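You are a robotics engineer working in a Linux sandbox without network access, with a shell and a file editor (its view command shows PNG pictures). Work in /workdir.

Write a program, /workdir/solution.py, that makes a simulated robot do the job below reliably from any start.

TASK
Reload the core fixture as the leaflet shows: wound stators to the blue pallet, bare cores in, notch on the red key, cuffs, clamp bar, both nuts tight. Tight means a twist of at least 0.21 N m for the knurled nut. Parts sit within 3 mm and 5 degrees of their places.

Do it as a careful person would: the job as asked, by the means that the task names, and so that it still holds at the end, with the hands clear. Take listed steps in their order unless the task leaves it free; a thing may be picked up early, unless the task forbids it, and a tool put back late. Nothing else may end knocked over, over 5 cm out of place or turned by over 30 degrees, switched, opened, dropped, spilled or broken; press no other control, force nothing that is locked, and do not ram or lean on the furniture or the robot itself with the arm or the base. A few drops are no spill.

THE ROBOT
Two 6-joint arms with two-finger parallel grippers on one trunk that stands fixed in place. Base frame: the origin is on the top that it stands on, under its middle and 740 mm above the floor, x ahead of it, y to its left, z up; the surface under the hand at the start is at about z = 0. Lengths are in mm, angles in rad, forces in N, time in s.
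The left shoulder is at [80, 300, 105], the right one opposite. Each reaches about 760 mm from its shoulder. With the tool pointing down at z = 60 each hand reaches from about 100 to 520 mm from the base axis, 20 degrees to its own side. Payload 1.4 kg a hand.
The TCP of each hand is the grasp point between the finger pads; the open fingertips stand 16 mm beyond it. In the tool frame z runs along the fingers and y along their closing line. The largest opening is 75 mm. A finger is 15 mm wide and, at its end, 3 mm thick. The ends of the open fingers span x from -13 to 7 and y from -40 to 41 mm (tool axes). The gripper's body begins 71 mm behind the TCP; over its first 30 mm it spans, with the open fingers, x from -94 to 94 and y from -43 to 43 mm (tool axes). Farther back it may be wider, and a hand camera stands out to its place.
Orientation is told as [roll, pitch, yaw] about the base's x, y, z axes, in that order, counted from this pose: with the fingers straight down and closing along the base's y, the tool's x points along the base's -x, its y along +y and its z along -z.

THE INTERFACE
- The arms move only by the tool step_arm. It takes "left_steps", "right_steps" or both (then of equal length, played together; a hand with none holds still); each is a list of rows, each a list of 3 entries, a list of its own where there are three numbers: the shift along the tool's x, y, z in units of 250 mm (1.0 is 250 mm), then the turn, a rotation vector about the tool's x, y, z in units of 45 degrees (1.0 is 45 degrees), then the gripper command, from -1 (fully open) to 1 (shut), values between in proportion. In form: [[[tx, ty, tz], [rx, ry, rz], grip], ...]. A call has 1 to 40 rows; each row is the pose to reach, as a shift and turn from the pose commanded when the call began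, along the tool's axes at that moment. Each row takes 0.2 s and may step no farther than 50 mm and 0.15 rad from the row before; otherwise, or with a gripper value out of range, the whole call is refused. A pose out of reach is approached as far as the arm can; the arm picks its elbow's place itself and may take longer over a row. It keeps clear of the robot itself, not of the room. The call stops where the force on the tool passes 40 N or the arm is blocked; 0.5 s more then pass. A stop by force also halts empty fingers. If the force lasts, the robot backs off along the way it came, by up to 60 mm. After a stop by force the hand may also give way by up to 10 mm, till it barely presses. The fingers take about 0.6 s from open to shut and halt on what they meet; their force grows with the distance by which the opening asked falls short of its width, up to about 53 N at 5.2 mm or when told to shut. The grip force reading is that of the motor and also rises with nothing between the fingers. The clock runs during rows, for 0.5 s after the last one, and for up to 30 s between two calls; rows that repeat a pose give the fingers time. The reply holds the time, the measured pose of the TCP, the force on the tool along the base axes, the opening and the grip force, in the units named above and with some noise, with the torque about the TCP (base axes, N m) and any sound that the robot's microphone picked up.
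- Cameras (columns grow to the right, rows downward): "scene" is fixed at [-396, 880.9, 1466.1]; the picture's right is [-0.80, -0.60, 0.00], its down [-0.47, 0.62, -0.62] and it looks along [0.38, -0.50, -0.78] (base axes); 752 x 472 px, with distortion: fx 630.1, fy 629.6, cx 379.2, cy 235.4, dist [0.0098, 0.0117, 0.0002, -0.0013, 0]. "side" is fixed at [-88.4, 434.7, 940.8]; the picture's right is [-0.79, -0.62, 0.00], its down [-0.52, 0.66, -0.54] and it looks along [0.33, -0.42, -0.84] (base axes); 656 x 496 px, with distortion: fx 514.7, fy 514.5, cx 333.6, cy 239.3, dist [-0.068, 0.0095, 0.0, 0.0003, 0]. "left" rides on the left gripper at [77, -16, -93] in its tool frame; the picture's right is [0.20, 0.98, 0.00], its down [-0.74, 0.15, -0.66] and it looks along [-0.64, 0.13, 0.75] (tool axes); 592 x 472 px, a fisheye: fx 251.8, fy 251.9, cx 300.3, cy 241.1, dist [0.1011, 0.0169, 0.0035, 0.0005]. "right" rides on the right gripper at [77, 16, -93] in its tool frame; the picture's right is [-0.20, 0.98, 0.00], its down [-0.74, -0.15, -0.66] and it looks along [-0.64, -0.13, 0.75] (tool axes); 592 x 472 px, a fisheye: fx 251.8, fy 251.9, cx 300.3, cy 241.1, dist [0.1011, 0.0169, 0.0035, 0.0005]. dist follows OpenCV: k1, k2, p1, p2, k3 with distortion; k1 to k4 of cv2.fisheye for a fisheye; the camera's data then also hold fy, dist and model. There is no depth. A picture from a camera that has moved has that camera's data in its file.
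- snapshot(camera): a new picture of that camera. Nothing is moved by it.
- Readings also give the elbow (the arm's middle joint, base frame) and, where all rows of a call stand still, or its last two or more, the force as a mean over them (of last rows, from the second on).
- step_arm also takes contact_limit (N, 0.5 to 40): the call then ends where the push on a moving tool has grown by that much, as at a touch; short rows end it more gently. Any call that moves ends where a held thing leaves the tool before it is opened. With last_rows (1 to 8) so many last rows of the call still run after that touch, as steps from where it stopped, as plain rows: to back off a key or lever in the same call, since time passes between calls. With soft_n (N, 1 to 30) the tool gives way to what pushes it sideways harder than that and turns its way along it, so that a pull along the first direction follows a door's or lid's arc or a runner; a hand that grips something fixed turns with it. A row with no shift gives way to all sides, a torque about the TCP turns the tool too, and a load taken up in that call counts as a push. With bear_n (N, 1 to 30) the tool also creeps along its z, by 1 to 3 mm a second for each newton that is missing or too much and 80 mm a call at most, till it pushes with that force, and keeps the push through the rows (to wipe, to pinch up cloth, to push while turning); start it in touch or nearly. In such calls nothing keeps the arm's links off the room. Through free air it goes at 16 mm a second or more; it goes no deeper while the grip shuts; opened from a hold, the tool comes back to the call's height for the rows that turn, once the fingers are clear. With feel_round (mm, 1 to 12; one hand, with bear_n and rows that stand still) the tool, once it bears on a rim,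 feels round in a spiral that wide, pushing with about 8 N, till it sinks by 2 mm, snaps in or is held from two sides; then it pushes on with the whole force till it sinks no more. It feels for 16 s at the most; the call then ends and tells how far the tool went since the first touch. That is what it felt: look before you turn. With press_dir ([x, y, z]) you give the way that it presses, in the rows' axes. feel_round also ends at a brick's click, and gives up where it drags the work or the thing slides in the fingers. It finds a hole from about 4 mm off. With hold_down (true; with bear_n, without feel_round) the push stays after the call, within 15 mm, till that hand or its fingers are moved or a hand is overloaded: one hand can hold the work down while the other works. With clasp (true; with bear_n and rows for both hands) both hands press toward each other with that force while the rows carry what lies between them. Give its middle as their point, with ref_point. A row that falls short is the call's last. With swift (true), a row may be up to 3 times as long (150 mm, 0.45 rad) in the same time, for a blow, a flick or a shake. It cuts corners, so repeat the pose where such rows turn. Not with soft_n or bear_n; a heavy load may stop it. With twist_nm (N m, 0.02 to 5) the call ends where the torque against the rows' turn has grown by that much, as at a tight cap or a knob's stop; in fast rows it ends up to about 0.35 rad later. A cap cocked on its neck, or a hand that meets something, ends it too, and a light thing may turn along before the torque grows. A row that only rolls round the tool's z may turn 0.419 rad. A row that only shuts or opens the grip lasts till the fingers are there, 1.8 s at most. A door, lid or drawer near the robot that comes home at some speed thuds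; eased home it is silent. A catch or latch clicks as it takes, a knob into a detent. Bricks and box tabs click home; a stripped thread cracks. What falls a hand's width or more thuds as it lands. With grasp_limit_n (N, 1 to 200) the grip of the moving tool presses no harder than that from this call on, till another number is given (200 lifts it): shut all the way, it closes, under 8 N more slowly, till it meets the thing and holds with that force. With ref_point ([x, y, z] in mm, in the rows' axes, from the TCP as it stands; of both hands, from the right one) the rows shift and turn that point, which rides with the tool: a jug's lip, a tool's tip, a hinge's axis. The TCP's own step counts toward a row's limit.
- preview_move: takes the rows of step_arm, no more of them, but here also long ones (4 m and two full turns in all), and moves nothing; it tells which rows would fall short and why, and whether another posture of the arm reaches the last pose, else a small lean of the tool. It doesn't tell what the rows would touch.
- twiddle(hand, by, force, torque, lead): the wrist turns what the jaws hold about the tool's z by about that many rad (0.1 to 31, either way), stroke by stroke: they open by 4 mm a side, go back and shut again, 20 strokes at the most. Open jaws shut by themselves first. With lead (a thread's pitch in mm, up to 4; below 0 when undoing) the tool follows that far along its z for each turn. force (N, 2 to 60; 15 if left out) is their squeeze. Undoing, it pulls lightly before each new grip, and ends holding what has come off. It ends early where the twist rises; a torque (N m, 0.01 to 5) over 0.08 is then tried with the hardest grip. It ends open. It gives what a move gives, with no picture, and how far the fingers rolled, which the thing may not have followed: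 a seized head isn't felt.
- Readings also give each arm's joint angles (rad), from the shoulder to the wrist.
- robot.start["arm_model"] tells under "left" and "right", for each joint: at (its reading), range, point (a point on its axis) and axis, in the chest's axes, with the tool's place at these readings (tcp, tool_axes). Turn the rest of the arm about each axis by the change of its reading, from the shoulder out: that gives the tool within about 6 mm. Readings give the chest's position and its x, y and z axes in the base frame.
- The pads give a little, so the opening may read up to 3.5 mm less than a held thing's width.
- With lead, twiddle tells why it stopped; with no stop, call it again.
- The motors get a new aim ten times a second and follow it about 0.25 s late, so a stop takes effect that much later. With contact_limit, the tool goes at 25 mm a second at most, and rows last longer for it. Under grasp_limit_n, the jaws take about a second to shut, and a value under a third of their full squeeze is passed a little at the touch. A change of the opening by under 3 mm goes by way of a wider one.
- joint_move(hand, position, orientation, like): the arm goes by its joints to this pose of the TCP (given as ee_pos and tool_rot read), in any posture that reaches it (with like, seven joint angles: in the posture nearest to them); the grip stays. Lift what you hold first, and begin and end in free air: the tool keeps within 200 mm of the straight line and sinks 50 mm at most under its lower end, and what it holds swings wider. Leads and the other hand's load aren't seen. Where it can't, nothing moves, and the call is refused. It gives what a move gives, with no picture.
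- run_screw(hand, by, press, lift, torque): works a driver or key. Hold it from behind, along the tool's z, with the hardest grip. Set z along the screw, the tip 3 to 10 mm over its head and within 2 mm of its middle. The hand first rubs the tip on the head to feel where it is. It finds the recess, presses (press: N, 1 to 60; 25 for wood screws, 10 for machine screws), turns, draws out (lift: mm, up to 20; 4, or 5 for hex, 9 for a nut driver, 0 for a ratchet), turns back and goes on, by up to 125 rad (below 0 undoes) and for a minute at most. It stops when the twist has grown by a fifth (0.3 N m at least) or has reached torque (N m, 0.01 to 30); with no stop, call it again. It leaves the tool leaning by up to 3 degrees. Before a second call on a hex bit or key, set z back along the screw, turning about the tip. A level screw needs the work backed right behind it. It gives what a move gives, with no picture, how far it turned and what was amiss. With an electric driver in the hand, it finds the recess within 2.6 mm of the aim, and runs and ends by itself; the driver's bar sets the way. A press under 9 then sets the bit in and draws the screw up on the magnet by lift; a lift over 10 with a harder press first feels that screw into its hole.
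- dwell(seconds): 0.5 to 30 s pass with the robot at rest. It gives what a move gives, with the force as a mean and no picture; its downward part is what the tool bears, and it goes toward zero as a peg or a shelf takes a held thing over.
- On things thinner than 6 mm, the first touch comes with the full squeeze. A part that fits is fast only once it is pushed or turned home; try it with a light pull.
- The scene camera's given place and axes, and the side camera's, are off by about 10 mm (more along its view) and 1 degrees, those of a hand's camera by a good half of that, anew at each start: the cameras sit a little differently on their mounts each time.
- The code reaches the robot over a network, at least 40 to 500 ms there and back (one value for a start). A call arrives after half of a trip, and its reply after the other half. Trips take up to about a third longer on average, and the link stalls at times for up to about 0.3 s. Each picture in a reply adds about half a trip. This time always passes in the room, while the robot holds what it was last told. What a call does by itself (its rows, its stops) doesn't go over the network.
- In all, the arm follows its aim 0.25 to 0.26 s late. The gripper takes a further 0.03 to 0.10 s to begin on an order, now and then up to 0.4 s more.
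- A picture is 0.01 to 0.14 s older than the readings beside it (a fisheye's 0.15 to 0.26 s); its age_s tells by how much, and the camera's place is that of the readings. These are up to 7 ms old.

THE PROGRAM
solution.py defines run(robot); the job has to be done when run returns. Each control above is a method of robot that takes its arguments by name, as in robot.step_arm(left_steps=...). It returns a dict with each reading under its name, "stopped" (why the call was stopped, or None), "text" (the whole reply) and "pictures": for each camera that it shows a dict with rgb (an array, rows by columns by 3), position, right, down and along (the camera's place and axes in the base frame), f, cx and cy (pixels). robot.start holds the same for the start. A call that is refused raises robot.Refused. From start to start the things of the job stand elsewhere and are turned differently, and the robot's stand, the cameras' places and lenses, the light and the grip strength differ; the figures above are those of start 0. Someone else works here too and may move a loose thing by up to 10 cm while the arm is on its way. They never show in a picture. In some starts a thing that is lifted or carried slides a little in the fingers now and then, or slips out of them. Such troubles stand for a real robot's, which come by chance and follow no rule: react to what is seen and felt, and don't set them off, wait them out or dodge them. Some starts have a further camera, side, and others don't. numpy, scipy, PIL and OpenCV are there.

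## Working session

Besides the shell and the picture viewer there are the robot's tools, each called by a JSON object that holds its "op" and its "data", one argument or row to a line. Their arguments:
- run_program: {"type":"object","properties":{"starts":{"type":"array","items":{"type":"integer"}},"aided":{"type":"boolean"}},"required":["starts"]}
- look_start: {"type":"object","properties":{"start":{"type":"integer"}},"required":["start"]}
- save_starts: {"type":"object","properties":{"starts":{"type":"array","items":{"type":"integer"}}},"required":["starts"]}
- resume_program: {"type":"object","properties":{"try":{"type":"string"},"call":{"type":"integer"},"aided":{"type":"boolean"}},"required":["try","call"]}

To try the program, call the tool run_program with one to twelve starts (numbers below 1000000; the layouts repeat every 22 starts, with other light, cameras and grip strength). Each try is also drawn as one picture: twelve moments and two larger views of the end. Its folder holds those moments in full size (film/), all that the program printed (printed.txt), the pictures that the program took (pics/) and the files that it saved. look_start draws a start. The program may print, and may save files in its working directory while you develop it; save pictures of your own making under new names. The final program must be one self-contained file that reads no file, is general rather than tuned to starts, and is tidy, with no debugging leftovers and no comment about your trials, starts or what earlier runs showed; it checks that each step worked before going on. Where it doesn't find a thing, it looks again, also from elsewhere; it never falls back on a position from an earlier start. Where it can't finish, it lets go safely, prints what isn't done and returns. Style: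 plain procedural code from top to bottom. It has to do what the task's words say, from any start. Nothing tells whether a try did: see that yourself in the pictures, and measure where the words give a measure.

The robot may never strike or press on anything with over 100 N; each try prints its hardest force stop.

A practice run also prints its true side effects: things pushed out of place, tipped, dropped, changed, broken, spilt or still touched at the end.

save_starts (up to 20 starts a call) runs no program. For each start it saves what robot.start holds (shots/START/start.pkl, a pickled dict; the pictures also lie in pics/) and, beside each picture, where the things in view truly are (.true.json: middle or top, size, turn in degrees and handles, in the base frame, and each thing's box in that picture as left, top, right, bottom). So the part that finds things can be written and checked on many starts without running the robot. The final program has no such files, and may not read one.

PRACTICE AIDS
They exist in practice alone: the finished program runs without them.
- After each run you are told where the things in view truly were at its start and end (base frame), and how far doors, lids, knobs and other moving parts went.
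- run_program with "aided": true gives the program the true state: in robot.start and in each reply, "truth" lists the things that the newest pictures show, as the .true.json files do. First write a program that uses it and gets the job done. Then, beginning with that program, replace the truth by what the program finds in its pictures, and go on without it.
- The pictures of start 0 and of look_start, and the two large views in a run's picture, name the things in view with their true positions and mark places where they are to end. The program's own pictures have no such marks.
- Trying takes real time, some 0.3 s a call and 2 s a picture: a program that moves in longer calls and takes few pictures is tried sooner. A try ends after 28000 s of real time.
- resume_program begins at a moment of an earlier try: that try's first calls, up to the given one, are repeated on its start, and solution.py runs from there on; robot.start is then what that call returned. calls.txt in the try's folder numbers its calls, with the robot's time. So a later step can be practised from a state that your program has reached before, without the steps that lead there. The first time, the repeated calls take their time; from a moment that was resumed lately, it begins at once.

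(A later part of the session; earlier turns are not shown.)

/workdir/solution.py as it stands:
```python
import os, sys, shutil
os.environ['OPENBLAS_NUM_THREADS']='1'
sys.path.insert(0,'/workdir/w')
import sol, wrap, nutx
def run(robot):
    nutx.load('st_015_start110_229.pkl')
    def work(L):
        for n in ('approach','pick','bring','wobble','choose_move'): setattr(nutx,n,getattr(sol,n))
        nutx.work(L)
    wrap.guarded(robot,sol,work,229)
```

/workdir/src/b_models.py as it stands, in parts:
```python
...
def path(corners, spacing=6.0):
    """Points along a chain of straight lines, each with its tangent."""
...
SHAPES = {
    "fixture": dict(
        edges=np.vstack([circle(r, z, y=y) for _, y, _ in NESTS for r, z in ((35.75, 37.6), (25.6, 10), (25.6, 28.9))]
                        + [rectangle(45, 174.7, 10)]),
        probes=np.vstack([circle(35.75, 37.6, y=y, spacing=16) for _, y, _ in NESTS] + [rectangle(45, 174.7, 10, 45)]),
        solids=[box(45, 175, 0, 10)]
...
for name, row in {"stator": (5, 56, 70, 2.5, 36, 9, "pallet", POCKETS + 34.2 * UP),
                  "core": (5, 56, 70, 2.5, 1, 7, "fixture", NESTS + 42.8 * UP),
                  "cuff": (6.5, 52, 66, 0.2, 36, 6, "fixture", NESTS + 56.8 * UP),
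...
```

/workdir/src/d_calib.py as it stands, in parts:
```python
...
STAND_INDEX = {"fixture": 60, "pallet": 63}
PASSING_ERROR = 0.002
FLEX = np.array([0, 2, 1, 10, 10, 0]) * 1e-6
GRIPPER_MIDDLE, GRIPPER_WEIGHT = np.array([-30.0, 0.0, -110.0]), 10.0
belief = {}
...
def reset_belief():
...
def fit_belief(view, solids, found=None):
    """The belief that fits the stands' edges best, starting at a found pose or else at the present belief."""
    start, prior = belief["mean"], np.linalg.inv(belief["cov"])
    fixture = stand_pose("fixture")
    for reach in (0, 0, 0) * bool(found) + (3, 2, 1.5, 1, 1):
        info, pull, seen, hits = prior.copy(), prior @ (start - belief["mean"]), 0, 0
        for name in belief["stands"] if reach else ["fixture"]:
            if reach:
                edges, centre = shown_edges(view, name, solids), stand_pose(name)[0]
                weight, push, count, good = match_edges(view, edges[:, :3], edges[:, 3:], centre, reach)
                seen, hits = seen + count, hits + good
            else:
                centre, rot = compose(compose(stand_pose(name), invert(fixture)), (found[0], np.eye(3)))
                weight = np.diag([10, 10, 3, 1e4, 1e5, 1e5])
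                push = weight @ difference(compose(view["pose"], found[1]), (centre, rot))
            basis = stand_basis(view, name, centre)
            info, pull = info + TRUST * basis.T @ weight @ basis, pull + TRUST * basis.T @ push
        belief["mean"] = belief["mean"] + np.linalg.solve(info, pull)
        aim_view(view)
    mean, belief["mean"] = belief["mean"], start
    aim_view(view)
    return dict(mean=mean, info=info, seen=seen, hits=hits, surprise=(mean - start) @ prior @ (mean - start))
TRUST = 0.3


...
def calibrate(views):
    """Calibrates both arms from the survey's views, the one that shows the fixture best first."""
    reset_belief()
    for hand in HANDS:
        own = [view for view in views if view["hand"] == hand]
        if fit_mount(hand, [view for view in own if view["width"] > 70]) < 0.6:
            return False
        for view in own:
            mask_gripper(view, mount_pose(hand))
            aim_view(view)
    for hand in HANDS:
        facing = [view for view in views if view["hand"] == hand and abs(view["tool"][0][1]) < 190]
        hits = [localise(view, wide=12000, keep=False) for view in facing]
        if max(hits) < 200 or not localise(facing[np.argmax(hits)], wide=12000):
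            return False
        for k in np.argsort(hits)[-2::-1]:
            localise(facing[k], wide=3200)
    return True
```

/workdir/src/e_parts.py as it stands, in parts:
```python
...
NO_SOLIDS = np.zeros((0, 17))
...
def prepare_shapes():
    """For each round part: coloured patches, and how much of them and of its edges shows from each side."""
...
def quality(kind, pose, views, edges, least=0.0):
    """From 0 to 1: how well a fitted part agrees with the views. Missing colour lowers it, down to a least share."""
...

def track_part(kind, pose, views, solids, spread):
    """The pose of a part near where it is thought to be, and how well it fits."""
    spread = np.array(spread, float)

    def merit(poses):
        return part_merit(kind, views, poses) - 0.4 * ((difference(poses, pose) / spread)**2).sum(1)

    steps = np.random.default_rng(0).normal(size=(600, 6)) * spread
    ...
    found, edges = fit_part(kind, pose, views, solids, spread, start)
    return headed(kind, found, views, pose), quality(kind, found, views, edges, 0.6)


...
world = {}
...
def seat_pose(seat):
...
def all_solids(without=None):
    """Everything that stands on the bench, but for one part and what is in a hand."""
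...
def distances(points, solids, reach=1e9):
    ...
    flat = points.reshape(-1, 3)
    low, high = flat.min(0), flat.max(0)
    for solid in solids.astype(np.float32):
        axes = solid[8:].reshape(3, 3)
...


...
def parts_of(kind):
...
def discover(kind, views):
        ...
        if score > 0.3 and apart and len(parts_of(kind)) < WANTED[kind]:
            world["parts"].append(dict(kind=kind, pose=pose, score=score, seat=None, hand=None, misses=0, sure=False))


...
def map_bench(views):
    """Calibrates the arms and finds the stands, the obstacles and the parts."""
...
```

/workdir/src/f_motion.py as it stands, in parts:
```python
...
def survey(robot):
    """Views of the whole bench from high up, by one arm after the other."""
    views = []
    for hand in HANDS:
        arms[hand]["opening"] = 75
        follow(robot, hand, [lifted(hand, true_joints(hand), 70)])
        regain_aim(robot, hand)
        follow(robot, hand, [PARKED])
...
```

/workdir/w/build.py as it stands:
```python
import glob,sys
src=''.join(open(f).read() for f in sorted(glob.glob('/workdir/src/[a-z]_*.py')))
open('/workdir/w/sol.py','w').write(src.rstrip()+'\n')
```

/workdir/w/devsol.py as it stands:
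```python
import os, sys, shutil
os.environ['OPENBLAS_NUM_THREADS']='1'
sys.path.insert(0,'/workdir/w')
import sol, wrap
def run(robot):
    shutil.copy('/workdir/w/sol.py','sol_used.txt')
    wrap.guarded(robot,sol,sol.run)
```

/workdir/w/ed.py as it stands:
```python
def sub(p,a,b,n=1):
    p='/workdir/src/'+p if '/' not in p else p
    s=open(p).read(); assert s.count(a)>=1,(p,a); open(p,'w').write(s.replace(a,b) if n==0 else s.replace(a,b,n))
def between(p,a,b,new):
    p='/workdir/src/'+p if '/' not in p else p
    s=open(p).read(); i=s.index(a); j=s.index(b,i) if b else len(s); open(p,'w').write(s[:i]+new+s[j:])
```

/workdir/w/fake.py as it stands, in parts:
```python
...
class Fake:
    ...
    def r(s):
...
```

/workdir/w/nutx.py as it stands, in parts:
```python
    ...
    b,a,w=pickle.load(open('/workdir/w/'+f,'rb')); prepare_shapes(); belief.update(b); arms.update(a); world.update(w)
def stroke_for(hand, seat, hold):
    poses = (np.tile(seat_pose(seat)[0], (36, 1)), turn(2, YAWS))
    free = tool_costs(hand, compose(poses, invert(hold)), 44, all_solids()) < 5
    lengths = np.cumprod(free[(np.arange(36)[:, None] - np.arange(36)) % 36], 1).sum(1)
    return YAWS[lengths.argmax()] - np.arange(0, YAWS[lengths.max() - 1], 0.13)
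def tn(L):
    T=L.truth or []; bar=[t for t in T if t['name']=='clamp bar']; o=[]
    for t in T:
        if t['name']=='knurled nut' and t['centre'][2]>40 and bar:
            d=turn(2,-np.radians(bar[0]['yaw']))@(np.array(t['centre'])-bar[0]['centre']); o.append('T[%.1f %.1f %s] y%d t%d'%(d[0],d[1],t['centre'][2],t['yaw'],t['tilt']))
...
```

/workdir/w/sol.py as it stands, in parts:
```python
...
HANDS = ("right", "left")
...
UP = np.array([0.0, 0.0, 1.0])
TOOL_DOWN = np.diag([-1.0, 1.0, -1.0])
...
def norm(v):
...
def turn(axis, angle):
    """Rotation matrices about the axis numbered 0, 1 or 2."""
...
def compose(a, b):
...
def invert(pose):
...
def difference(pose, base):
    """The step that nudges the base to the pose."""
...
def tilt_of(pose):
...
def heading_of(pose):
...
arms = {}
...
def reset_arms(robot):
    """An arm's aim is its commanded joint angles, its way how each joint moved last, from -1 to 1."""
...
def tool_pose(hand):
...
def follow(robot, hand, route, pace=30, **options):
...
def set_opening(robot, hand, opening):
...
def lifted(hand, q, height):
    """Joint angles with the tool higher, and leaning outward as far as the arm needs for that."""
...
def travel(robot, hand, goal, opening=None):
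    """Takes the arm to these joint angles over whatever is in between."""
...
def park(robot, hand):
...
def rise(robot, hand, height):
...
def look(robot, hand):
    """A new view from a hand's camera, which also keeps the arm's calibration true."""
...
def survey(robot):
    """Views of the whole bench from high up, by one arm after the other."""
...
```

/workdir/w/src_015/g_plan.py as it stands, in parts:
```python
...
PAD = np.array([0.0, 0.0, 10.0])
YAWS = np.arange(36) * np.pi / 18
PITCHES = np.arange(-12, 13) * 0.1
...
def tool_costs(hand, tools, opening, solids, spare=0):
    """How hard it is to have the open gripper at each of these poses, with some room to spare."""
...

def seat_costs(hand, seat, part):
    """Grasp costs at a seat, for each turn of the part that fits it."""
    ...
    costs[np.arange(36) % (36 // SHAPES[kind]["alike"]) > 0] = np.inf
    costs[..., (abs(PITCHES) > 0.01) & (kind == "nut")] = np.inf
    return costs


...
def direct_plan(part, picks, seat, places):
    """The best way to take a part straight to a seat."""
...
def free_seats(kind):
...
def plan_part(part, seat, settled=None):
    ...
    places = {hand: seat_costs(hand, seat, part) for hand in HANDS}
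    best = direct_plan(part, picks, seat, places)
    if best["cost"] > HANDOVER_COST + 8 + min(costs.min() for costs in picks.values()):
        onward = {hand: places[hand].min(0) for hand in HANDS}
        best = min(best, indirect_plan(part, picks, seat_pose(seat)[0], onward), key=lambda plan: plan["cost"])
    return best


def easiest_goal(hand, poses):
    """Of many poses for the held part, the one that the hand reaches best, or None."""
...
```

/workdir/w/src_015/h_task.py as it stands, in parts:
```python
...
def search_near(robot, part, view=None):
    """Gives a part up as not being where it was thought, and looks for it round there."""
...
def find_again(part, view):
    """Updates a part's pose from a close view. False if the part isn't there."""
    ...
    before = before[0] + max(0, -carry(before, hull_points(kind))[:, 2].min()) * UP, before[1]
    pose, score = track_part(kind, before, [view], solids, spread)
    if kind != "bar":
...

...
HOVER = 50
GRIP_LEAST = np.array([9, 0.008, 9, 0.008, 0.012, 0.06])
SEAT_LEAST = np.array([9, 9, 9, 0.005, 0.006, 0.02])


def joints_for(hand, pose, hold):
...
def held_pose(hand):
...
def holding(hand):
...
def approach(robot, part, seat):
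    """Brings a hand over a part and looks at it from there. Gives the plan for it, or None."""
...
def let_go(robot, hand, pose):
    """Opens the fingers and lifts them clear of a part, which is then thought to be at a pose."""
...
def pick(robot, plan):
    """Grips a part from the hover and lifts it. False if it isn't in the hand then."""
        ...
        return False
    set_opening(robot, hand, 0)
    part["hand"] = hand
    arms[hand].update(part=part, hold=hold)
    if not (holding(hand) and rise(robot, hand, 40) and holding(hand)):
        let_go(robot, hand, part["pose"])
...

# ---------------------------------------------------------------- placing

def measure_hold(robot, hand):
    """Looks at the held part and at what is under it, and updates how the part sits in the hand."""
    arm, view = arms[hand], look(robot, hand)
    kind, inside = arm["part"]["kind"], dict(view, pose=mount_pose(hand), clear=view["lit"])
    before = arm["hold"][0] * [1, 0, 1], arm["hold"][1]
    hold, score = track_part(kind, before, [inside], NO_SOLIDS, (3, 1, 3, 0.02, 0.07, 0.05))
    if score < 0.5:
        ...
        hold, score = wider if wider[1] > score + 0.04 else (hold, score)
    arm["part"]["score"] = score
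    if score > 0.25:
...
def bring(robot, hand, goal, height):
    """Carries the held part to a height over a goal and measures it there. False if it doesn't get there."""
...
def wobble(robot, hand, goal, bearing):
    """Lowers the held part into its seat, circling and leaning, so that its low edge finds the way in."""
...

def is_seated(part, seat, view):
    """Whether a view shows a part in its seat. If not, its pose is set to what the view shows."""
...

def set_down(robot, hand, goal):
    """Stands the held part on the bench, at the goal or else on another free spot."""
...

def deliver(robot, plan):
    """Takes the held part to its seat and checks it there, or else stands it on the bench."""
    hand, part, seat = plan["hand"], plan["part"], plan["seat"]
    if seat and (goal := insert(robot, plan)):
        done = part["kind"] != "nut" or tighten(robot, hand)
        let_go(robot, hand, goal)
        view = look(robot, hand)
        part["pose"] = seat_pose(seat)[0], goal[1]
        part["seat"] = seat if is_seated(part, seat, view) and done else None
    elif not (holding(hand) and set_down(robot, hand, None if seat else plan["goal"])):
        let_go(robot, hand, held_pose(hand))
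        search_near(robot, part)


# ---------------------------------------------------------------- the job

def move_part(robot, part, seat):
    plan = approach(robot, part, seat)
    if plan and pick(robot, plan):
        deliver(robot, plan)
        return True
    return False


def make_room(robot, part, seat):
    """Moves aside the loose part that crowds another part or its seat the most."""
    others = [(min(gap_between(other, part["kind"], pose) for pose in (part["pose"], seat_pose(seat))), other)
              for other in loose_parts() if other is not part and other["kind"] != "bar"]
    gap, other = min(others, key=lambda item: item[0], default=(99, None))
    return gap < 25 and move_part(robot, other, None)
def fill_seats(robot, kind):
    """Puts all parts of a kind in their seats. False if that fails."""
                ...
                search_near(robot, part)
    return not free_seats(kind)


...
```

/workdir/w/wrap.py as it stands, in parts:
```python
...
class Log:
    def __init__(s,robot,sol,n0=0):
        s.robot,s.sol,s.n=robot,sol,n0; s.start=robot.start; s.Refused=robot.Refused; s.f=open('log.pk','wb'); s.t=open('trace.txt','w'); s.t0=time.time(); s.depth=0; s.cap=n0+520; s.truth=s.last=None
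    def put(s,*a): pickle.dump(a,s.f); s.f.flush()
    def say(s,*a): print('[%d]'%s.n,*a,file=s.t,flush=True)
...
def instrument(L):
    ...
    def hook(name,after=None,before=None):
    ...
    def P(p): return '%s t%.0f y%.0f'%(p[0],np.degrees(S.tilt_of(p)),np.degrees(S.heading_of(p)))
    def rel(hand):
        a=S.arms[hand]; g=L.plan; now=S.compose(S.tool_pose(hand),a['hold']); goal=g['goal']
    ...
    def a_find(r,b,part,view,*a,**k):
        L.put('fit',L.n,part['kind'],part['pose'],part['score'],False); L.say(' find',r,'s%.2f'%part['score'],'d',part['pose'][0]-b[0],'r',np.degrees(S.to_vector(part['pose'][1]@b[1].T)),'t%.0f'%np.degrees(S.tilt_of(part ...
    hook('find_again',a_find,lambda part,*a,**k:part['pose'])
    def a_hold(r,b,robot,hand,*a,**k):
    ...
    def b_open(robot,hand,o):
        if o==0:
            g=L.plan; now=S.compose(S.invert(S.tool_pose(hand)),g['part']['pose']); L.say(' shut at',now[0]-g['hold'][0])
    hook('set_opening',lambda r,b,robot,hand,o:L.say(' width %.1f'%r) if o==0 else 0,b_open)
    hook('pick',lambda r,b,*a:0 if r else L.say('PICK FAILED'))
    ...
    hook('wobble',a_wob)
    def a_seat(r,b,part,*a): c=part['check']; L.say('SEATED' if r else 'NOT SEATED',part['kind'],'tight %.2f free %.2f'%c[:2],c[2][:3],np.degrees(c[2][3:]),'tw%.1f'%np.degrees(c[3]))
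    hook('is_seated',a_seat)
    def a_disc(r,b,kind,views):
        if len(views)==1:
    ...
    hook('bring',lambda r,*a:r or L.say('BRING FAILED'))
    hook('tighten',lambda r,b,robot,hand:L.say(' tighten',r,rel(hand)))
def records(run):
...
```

View /workdir/start0/pics/000_side.png

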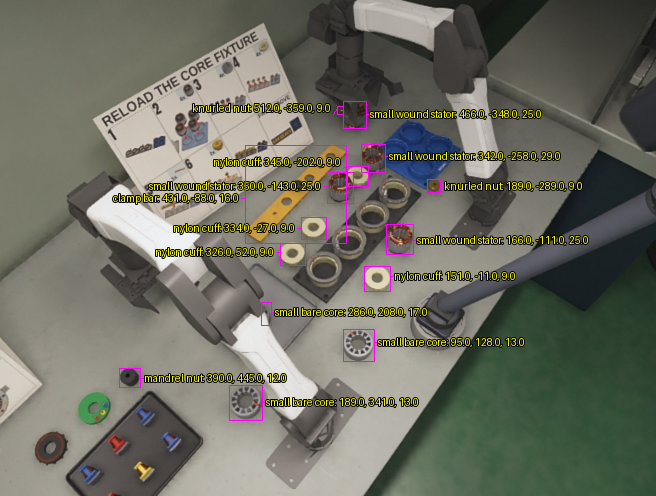

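```bash
cd /workdir/w; cp -r ../src src_016; cat > e1.py <<'EOF'
from ed import *
sub('d_calib.py','''    return dict(mean=mean, info=info, seen=seen, hits=hits, surprise=(mean - start) @ prior @ (mean - start))
TRUST = 0.3
''','''    return dict(mean=mean, info=info, seen=seen, hits=hits, surprise=(mean - start) @ prior @ (mean - start))
''')
sub('d_calib.py','PASSING_ERROR = 0.002\n','PASSING_ERROR = 0.002\nTRUST = 0.3\n')
sub('e_parts.py','''def track_part(kind, pose, views, solids, spread):''','''def track_part(kind, pose, views, solids, spread, least):''')
sub('e_parts.py','quality(kind, found, views, edges, 0.6)','quality(kind, found, views, edges, least)')
sub('e_parts.py','''    low, high = flat.min(0), flat.max(0)
''','''    low, high = flat.min(0, initial=np.inf), flat.max(0, initial=-np.inf)
''')
sub('b_models.py','NESTS + 42.8 * UP','NESTS + 42.3 * UP')
sub('h_task.py','track_part(kind, before, [view], solids, spread)','track_part(kind, before, [view], solids, spread, 0.6)')
sub('h_task.py','SEAT_LEAST = np.array([9, 9, 9, 0.005, 0.006, 0.02])\n','')
sub('h_task.py','''    set_opening(robot, hand, 0)
    part["hand"] = hand
    arms[hand].update(part=part, hold=hold)
''','''    hold = compose(invert(tool_pose(hand)), part["pose"])[0] * [1, 0, 1], hold[1]
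    set_opening(robot, hand, 0)
    part["hand"] = hand
    arms[hand].update(part=part, hold=hold)
''')
between('h_task.py','    hold, score = track_part(kind, before, [inside], NO_SOLIDS, (3, 1','    arm["part"]["score"] = score','''    spread = (1.5, 1, 1.5, 0.02, 0.03, 0.05) if kind == "nut" else (3, 1, 3, 0.02, 0.07, 0.05)
    hold, score = track_part(kind, before, [inside], NO_SOLIDS, spread, 1)
    if score < 0.5:
        wider = track_part(kind, before, [inside], NO_SOLIDS, (7, 1, 7, 0.04, 0.25, 0.12), 1)
        hold, score = wider if wider[1] > score + 0.04 else (hold, score)
''')
between('h_task.py','def is_seated(','def set_down(','''def is_seated(part, view):
    """Whether a view shows a part as it is meant to stand. If not, its pose is set to what the view shows."""
    pose, score = track_part(part["kind"], part["pose"], [view], all_solids(part), (2, 2, 3, 0.06, 0.06, 0.02), 1)
    off = difference(pose, part["pose"])
    if score > 0.33 and norm(off[:2]) < 3 and -4 < off[2] < 2 and norm(off[3:5]) < 0.07 and abs(off[5]) < 0.07:
        return True
    find_again(part, view)
    return False


def turn_nut(robot, hand, seat, hold, heights, headings, pace=30):
    """Takes a hand through the poses that it has with a nut at these heights over its seat and these headings."""
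    poses = seat_pose(seat)[0] + (heights + 0 * headings)[:, None] * UP, turn(2, headings)
    return follow(robot, hand, list(joints_for(hand, poses, hold)), pace)


def start_nut(robot, hand, seat, headings):
    """Gives the held nut its first turn on the stud. False if it then comes off at a light pull."""
    hold = arms[hand]["hold"]
    if not turn_nut(robot, hand, seat, hold, SHAPES["nut"]["depth"], headings):
        return not holding(hand)
    low = held_pose(hand)[0][2]
    if not turn_nut(robot, hand, seat, hold, 14, headings[-1:], 3):
        return True
    if held_pose(hand)[0][2] > low + 3.5 and holding(hand):
        return False
    turn_nut(robot, hand, seat, hold, 6, headings[-1:], 3)
    return True


def regrip_nut(robot, hand, seat, hold, height, headings):
    """Opens the fingers, goes back to the start of the stroke and shuts them. False if no nut is in them then."""
    set_opening(robot, hand, SHAPES["nut"]["opening"])
    now = np.cos(headings - heading_of(compose(tool_pose(hand), hold))).argmax()
    if arms[hand]["adrift"] or not turn_nut(robot, hand, seat, hold, height, headings[now::-1]):
        rise(robot, hand, HOVER)
        if not travel(robot, hand, lifted(hand, joints_for(hand, (seat_pose(seat)[0], turn(2, headings[0])), hold), HOVER)):
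            return False
        look(robot, hand)
        turn_nut(robot, hand, seat, hold, height + np.array([28, 14, 0]), headings[[0, 0, 0]], 10)
    set_opening(robot, hand, 0)
    return holding(hand)


def tighten(robot, hand, seat, hold):
    """Runs a started nut down, in short pieces near its seat, till the wrist's twist tells twice that it is tight."""
    headings = stroke_for(hand, seat, hold)
    span, idle, strained, misses = headings[0] - headings[-1], [], 0, 0
    turned = span
    while turned < 1.6 * NUT_RUN and misses < 4:
        heights = np.maximum(NUT_RUN - turned + headings - headings[0], 0) * NUT_LEAD
        if not regrip_nut(robot, hand, seat, hold, heights[0], headings):
            misses += 2
            arms[hand]["adrift"] = True
            continue
        careful = turned + span > NUT_RUN - 2 or misses or strained
        for piece in np.array_split(np.arange(1, len(headings)), len(headings) // 3 if careful else 1):
            reply = turn_nut(robot, hand, seat, hold, heights[piece], headings[piece])
            if not reply:
                misses += 1
                break
            twist = reply[hand + "_wrist_torque"][2]
            strained = strained + 1 if twist > TIGHT + min(np.median(idle or [1]), 0.15) else 0
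            if strained == 2:
                return True
            idle.append(twist)
        turned += span
    return False


def insert(robot, plan):
    """Tries to get the held part down into its seat, or a nut onto its thread. Gives the seated pose, or None."""
    hand, seat, kind = plan["hand"], plan["seat"], plan["part"]["kind"]
    spin = compose(invert(seat_pose(seat)), plan["goal"])
    for attempt in range(4):
        if kind == "nut":
            headings = stroke_for(hand, seat, arms[hand]["hold"])
            spin = np.zeros(3), turn(2, headings[0] - heading_of(seat_pose(seat)))
        if bring(robot, hand, compose(seat_pose(seat), spin), SHAPES[kind]["entry"] + 24):
            goal = compose(seat_pose(seat), spin)
            if wobble(robot, hand, goal, heading_of(seat_pose(seat)) + (0, 1.6, -1.6, 0)[attempt]):
                if start_nut(robot, hand, seat, headings) if kind == "nut" else held_pose(hand)[0][2] < goal[0][2] + 3:
                    return goal
            rise(robot, hand, SHAPES[kind]["entry"] + 15)
        elif holding(hand):
            rots = turn(2, YAWS[::36 // SHAPES[kind]["alike"]])
            goal = easiest_goal(hand, compose(seat_pose(seat), (np.zeros((len(rots), 3)), rots)))
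            if not goal:
                break
            spin = compose(invert(seat_pose(seat)), goal)
        if not holding(hand):
            break
    return None


''')
sub('h_task.py','''# ---------------------------------------------------------------- placing
''','''# ---------------------------------------------------------------- placing

NUT_LEAD = 1.25 / (2 * np.pi)
NUT_RUN = 36
TIGHT = 0.33

''')
between('h_task.py','def deliver(','def make_room(','''def deliver(robot, plan):
    """Takes the held part to its seat and checks it there, or else stands it on the bench. True if it went as planned."""
    hand, part, seat = plan["hand"], plan["part"], plan["seat"]
    if seat and (goal := insert(robot, plan)):
        tight = part["kind"] == "nut" and tighten(robot, hand, seat, plan["hold"])
        let_go(robot, hand, goal)
        view = look(robot, hand)
        part["pose"] = seat_pose(seat)[0], goal[1]
        seated = is_seated(part, view)
        if part["kind"] != "nut":
            part["seat"] = seat if seated else None
        elif tight or part["score"] > 0.3 and norm((part["pose"][0] - goal[0])[:2]) < 4:
            part.update(seat=seat, faulty=not (tight and seated))
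        return bool(part["seat"])
    if holding(hand) and set_down(robot, hand, None if seat else plan["goal"]):
        return not seat
    let_go(robot, hand, held_pose(hand))
    search_near(robot, part)
    return False


# ---------------------------------------------------------------- the job

def move_part(robot, part, seat):
    plan = approach(robot, part, seat)
    return bool(plan) and pick(robot, plan) and deliver(robot, plan)


''')
between('h_task.py','    return not free_seats(kind)\n',None,'''    return not free_seats(kind) and not any(part["faulty"] for part in parts_of(kind))


STEPS = {"stator": "wound stators onto the pallet", "core": "bare cores into the fixture", "cuff": "cuffs onto the cores",
         "bar": "clamp bar onto the studs", "nut": "both nuts tight"}


def run(robot):
    prepare_shapes()
    reset_belief()
    reset_arms(robot)
    if not any(map_bench(survey(robot)) for _ in range(2)):
        print("Nothing is done: the fixture or the pallet was not found.")
        return
    steps = list(STEPS)
    while steps and fill_seats(robot, steps[0]):
        steps.pop(0)
    for hand in HANDS:
        park(robot, hand)
    print("Not done: " + "; ".join(STEPS[kind] for kind in steps) + "." if steps else "The fixture is reloaded.")
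''')
sub('e_parts.py','''            world["parts"].append(dict(kind=kind, pose=pose, score=score, seat=None, hand=None, misses=0, sure=False))''','''            world["parts"].append(dict(kind=kind, pose=pose, score=score, seat=None, hand=None, misses=0, sure=False,
                                       faulty=False))''')
sub('g_plan.py','''def seat_costs(hand, seat, part):''','''def stroke_for(hand, seat, hold):
    """The headings along the longest clockwise turn that a hand can give a nut on its stud."""
    poses = np.tile(seat_pose(seat)[0], (36, 1)), turn(2, YAWS)
    free = tool_costs(hand, compose(poses, invert(hold)), SHAPES["nut"]["opening"], all_solids()) < 5
    lengths = np.cumprod(free[(np.arange(36)[:, None] - np.arange(36)) % 36], 1).sum(1)
    return YAWS[lengths.argmax()] - np.arange(0, YAWS[max(lengths.max() - 1, 3)], 0.13)


def seat_costs(hand, seat, part):''')
sub('g_plan.py','''    costs[..., (abs(PITCHES) > 0.01) & (kind == "nut")] = np.inf
''','''    if kind == "nut":
        span = np.ptp(stroke_for(hand, seat, (SHAPES[kind]["grip"] * UP + PAD, TOOL_DOWN)))
        costs[..., (abs(PITCHES) > 0.01) | (span < 1)] = np.inf
        costs += 30 / span - 7
''')
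sub('g_plan.py','''    best = direct_plan(part, picks, seat, places)
''','''    best = direct_plan(part, picks, seat, places)
    if part["kind"] == "nut" and tilt_of(part["pose"]) > 0.15:
        best["cost"] += 30
''')
EOF
python e1.py && python build.py && cat fake.py && python - <<'EOF'
import wrap,glob,os
for d in sorted(glob.glob('/workdir/runs/01[345]*')):
    if not os.path.exists(d+'/log.pk'): continue
    g=[max(r[4].get('left_grasp_force',0),r[4].get('right_grasp_force',0)) for r in wrap.records(os.path.basename(d)) if r[0]=='call']
    print(d,max(g))
EOF
```

```text
from dev import *
import wrap, os
class Fake:
    class Refused(Exception): pass
    def __init__(s):
        s.p={h:(np.array([398.,295*SIDE[h],118]),TOOL_DOWN.copy()) for h in HANDS}; s.w={h:75. for h in HANDS}; s.start=s.r(); s.rows=0
    def r(s):
        d=dict(stopped=None,text='',pictures={},clock=0)
        for h in HANDS:
            q=chain_angles(h,s.p[h])-(FRICTION*arms[h]['way']+sag(h,chain_angles(h,s.p[h])) if arms else 0); p=chain(h,q)[0]
            d.update({h+'_ee_pos':p[0].tolist(),h+'_tool_rot':Rotation.from_matrix(p[1]@TOOL_DOWN).as_euler('xyz').tolist(),h+'_gripper_width':s.w[h],h+'_contact_force':[0,0,0],h+'_wrist_torque':[0,0,0],h+'_grasp_force':0})
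        return d
    def step_arm(s,**k):
        for h in HANDS:
            R=k.get(h+'_steps')
            if not R: continue
            assert len(R)<=40; last=(np.zeros(3),np.eye(3)); s.rows+=len(R)
            for t,r,g in R:
                n=(np.array(t)*250,from_vector(np.array(r)*np.pi/4)); assert norm(n[0]-last[0])<50 and norm(to_vector(n[1]@last[1].T))<.15 and abs(g)<=1; last=n
            s.p[h]=compose(s.p[h],last); s.w[h]=max((1-g)*37.5,SHAPES[s.L.plan['part']['kind']]['width']-1.5 if hasattr(s.L,'plan') and g==1 else 0)
        return s.r()
    def joint_move(s,hand,position,orientation): s.p[hand]=(np.array(position),Rotation.from_euler('xyz',orientation).as_matrix()@TOOL_DOWN); return s.r()
    def twiddle(s,**k): return dict(s.r(),text='twist rose',stopped='twist')
    def snapshot(s,camera): return dict(stopped=None,text='',pictures={camera:PIC})
PIC=[d for d in pickle.load(open('/workdir/runs/007_start112/log.pkl','rb')) if d['kind']=='snap' and d['h']=='right'][2]['pictures']['right']
def fmap(views):
    b,w=pickle.load(open(f'/workdir/w/map{sys.argv[1]}.pkl','rb')); belief.update(b); world.update(w); return True
def floc(view,*a,**k): aim_view(view); view['fit']=(0,0,0); return 0
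sol.fit_part=lambda kind,pose,*a,**k:(pose,.9); sol.headed=lambda k,p,*a:p; sol.levelled=lambda k,p,s,*a:(p,s); sol.quality=lambda *a:.9; sol.map_bench=fmap; sol.localise=floc; sol.track_part=lambda kind,pose,*a,**k:(pose,.9)
os.makedirs('/tmp/fk',exist_ok=True); os.chdir('/tmp/fk')
if __name__=='__main__':
    F=Fake()
    def work(L): F.L=L; sol.run(L)
    wrap.guarded(F,sol,work); print(F.rows,'rows')
/workdir/runs/014_start0 53.6
/workdir/runs/015_start100 54.7
/workdir/runs/015_start101 51.8
/workdir/runs/015_start110 53.6
/workdir/runs/015_start131 57.9
/workdir/runs/015_start134 56.1
```

```bash
cd /workdir/w; python - <<'EOF'
from ed import *
p='/workdir/w/wrap.py'
between(p,"    def a_seat(r,b,part,*a)","    def a_disc(",'''    hook('track_part',lambda r,b,*a,**k:L.tracks.append(r))
    def b_seat(part,view): L.tracks.clear(); return part['pose']
    def a_seat(r,b,part,view):
        pose,sc=L.tracks[0]; d=S.difference(pose,b); L.put('fit',L.n,part['kind'],pose,sc,False)
        L.say('SEATED' if r else 'NOT SEATED',part['kind'],'s%.2f'%sc,d[:3],np.degrees(d[3:]),'loc%s'%np.round(view['fit']),T(part['kind'],b[0]))
    hook('is_seated',a_seat,b_seat)
    def a_turn(r,b,robot,hand,seat,hold,heights,headings,*a):
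        if len(headings)>1 and headings[0]>headings[-1] or len(headings)==1: L.say('   turn',bool(r),'h%.1f'%np.min(heights),'by%.1f'%(headings[0]-headings[-1]),S.compose(S.tool_pose(hand),hold)[0]-S.seat_pose(seat)[0],'Tz%.2f'%L.last[hand+'_wrist_torque'][2],'w%.1f'%S.arms[hand]['width'],T('nut',S.seat_pose(seat)[0]))
    hook('turn_nut',a_turn)
    hook('start_nut',lambda r,*a:L.say(' start_nut',r))
''')
sub(p,"    def rel(hand):",'''    L.tracks=[]
    NAMES=dict(stator='small wound stator',core='small bare core',cuff='nylon cuff',bar='clamp bar',nut='knurled nut')
    def T(kind,at):
        c=[t for t in L.truth or [] if t['name']==NAMES[kind]]
        if not c: return ''
        t=min(c,key=lambda t:np.linalg.norm((np.array(t['centre'])-at)*[1,1,.3])); return 'T%s y%d t%d'%(np.array(t['centre']).astype(int),t['yaw'],t['tilt'])
    def rel(hand):''')
sub(p,"'loc%s'%np.round(view['fit']))\n    hook('find_again'","'loc%s'%np.round(view['fit']),T(part['kind'],part['pose'][0]))\n    hook('find_again'")
sub(p,"    hook('tighten',lambda r,b,robot,hand:L.say(' tighten',r,rel(hand)))","    hook('tighten',lambda r,*a:L.say(' tighten',r))")
sub(p,"s.cap=n0+520","s.cap=n0+560")
p='/workdir/w/fake.py'
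sub(p,"h+'_wrist_torque':[0,0,0]","h+'_wrist_torque':[0,0,.6 if getattr(s,'shuts',0)>8 else .07]")
sub(p,"            s.p[h]=compose(","            s.shuts=getattr(s,'shuts',0)+(g==1 and s.w[h]>40) if hasattr(s.L,'plan') and s.L.plan['part']['kind']=='nut' and s.w[h]<50 else 0\n            s.p[h]=compose(")
sub(p,"os.makedirs('/tmp/fk'","_sn=sol.start_nut; sol.start_nut=lambda *a:_sn(*a) or True\nos.makedirs('/tmp/fk'")
sub(p,"belief.update(b); world.update(w);","belief.update(b); world.update(w); [p.update(faulty=False) for p in world['parts']];")
EOF
python fake.py 131; tail -50 /tmp/fk/trace.txt | cut -c1-170
```

```text
EXC e 20, in step_arm
    s.shuts=getattr(s,'shuts',0)+(g==1 and s.w[h]>40) if hasattr(s.L,'plan') and s.L.plan['part']['kind']=='nut' and s.w[h]<50 else 0
                                                                                 ~~~~~~~~^^^^^^^^
TypeError: 'function' object is not subscriptable

4 rows
[0] Traceback (most recent call last):
  File "/workdir/w/wrap.py", line 106, in guarded
    try: work(L)
         ~~~~^^^
  File "/workdir/w/fake.py", line 35, in work
    def work(L): F.L=L; sol.run(L)
                        ~~~~~~~^^^
  File "/workdir/w/sol.py", line 1829, in run
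    if not any(map_bench(survey(robot)) for _ in range(2)):
           ~~~^^^^^^^^^^^^^^^^^^^^^^^^^^^^^^^^^^^^^^^^^^^^
  File "/workdir/w/sol.py", line 1829, in <genexpr>
    if not any(map_bench(survey(robot)) for _ in range(2)):
                         ~~~~~~^^^^^^^
  File "/workdir/w/sol.py", line 1248, in survey
    follow(robot, hand, [lifted(hand, true_joints(hand), 70)])
    ~~~~~~^^^^^^^^^^^^^^^^^^^^^^^^^^^^^^^^^^^^^^^^^^^^^^^^^^^^
  File "/workdir/w/sol.py", line 1087, in follow
    return command(robot, hand, aims_for(hand, route), pace, **options)
  File "/workdir/w/wrap.py", line 31, in g
    r=f(*a,**k)
  File "/workdir/w/sol.py", line 1068, in command
    reply = robot.step_arm(**{hand + "_steps": steps}, **options)
  File "/workdir/w/wrap.py", line 13, in call
    try: r=getattr(s.robot,name)(**k)
           ~~~~~~~~~~~~~~~~~~~~~^^^^^
  File "/workdir/w/fake.py", line 20, in step_arm
    s.shuts=getattr(s,'shuts',0)+(g==1 and s.w[h]>40) if hasattr(s.L,'plan') and s.L.plan['part']['kind']=='nut' and s.w[h]<50 else 0
                                                                                 ~~~~~~~~^^^^^^^^
TypeError: 'function' object is not subscriptable

[0] end 0s real 2s cpu
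```

```bash
cd /workdir/w; python - <<'EOF'
from ed import *
p='/workdir/w/fake.py'
sub(p,"hasattr(s.L,'plan')","'plan' in s.L.__dict__",0)
sub('h_task.py','''    reset_belief()
    reset_arms(robot)
''','''    reset_arms(robot)
''')
sub('f_motion.py','''    views = []
    for hand in HANDS:
        arms[hand]["opening"] = 75
''','''    views = []
    reset_belief()
    for hand in HANDS:
        arms[hand]["opening"] = 75
''')
sub('d_calib.py','''    """Calibrates both arms from the survey's views, the one that shows the fixture best first."""
    reset_belief()
''','''    """Calibrates both arms from the survey's views, the one that shows the fixture best first."""
''')
EOF
python build.py; grep -ln "calibrate(\|map_bench(" *.py; python fake.py 131; tail -50 /tmp/fk/trace.txt | cut -c1-170
```

```text
dev.py
e1.py
rp.py
sol.py
t1.py
t12.py
t2.py
t24.py
t25.py
t27.py
t29.py
t32.py
t9.py
The fixture is reloaded.
2976 rows
[235]   wobble True [-0.1 -0.2  2.9] r[ 0  0 80] F [0 0 0] w26.5
[236]    turn True h3.0 by4.2 [-0.1 -0.1  3. ] Tz0.07 w26.5 
[237]    turn True h14.0 by0.0 [-0.2 -0.1 14. ] Tz0.07 w26.5 
[237]  start_nut True
[239]  shut at [223.1 288.   79.8]
[240]  width 26.5
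[241]    turn True h5.5 by4.0 [-0.1 -0.1  5.5] Tz0.07 w26.5 
[243]  shut at [223.1 288.   79. ]
[244]  width 26.5
[245]    turn True h4.7 by4.0 [-0.1 -0.1  4.7] Tz0.07 w26.5 
[247]  shut at [223.1 288.   78.2]
[248]  width 26.5
[249]    turn True h3.9 by4.0 [-0.1 -0.1  3.8] Tz0.07 w26.5 
[251]  shut at [223.1 288.   77.3]
[252]  width 26.5
[253]    turn True h3.0 by4.0 [-0.1 -0.1  3. ] Tz0.07 w26.5 
[255]  shut at [223.1 288.   76.5]
[256]  width 26.5
[257]    turn True h2.2 by4.0 [-0.1 -0.1  2.2] Tz0.07 w26.5 
[259]  shut at [223.1 288.   75.7]
[260]  width 26.5
[261]    turn True h1.4 by4.0 [-0.1 -0.1  1.3] Tz0.07 w26.5 
[263]  shut at [223.1 288.   74.8]
[264]  width 26.5
[265]    turn True h0.5 by4.0 [-0.1 -0.1  0.5] Tz0.07 w26.5 
[267]  shut at [223.1 288.   74. ]
[268]  width 26.5
[269]    turn True h0.5 by0.3 [-0.1 -0.1  0.4] Tz0.60 w26.5 
[270]    turn True h0.4 by0.3 [-0.1 -0.1  0.3] Tz0.60 w26.5 
[270]  tighten True
[273] SEATED nut s0.90 [0. 0. 0.] [0. 0. 0.] loc[0 0 0] 
[273] plan nut [ 177.1 -333.7    8.8] t0 y-56 right c14 seat ('nut', 0) th0.0 
[276]  find True s0.90 d [0.  0.  0.2] r [0. 0. 0.] t0 loc[0 0 0] 
[276] plan nut [ 177.1 -333.7    9. ] t0 y-56 right c8 seat ('nut', 0) th0.0 
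[278]  shut at [ 0.  0. -0.]
[279]  width 26.5
[283]  hold s0.90 d [ 0.  0. -0.] r [0. 0. 0.] loc[0 0 0] now [-0.1 -0.  32. ] r[ 0  0 70]
[286]   wobble True [-0.1 -0.   3. ] r[ 0  0 70] F [0 0 0] w26.5
[287]    turn True h3.0 by4.2 [-0.1  0.   3. ] Tz0.60 w26.5 
[288]    turn True h14.0 by0.0 [-0.2  0.  14. ] Tz0.60 w26.5 
[288]  start_nut True
[290]  shut at [13.4 89.4 80.3]
[291]  width 26.5
[292]    turn True h5.5 by4.0 [-0.1  0.   5.5] Tz0.60 w26.5 
[294]  shut at [13.4 89.4 79.5]
[295]  width 26.5
[296]    turn True h5.4 by0.3 [-0.2 -0.   5.4] Tz0.60 w26.5 
[296]  tighten True
[299] SEATED nut s0.90 [0. 0. 0.] [0. 0. 0.] loc[0 0 0] 
[300] end 50s real 67s cpu
```

```bash
cd /workdir/w; python - <<'EOF'
from ed import *
p='/workdir/w/wrap.py'
sub(p,"        if o==0:\n","        if o==0 and not S.arms[hand]['part']:\n")
sub(p,"L.say(' width %.1f'%r) if o==0 else 0","L.say(' width %.1f'%r) if o==0 and not S.arms[hand]['part'] else 0")
EOF
python build.py; cp devsol.py ../solution.py
```

```text
(no output)
```

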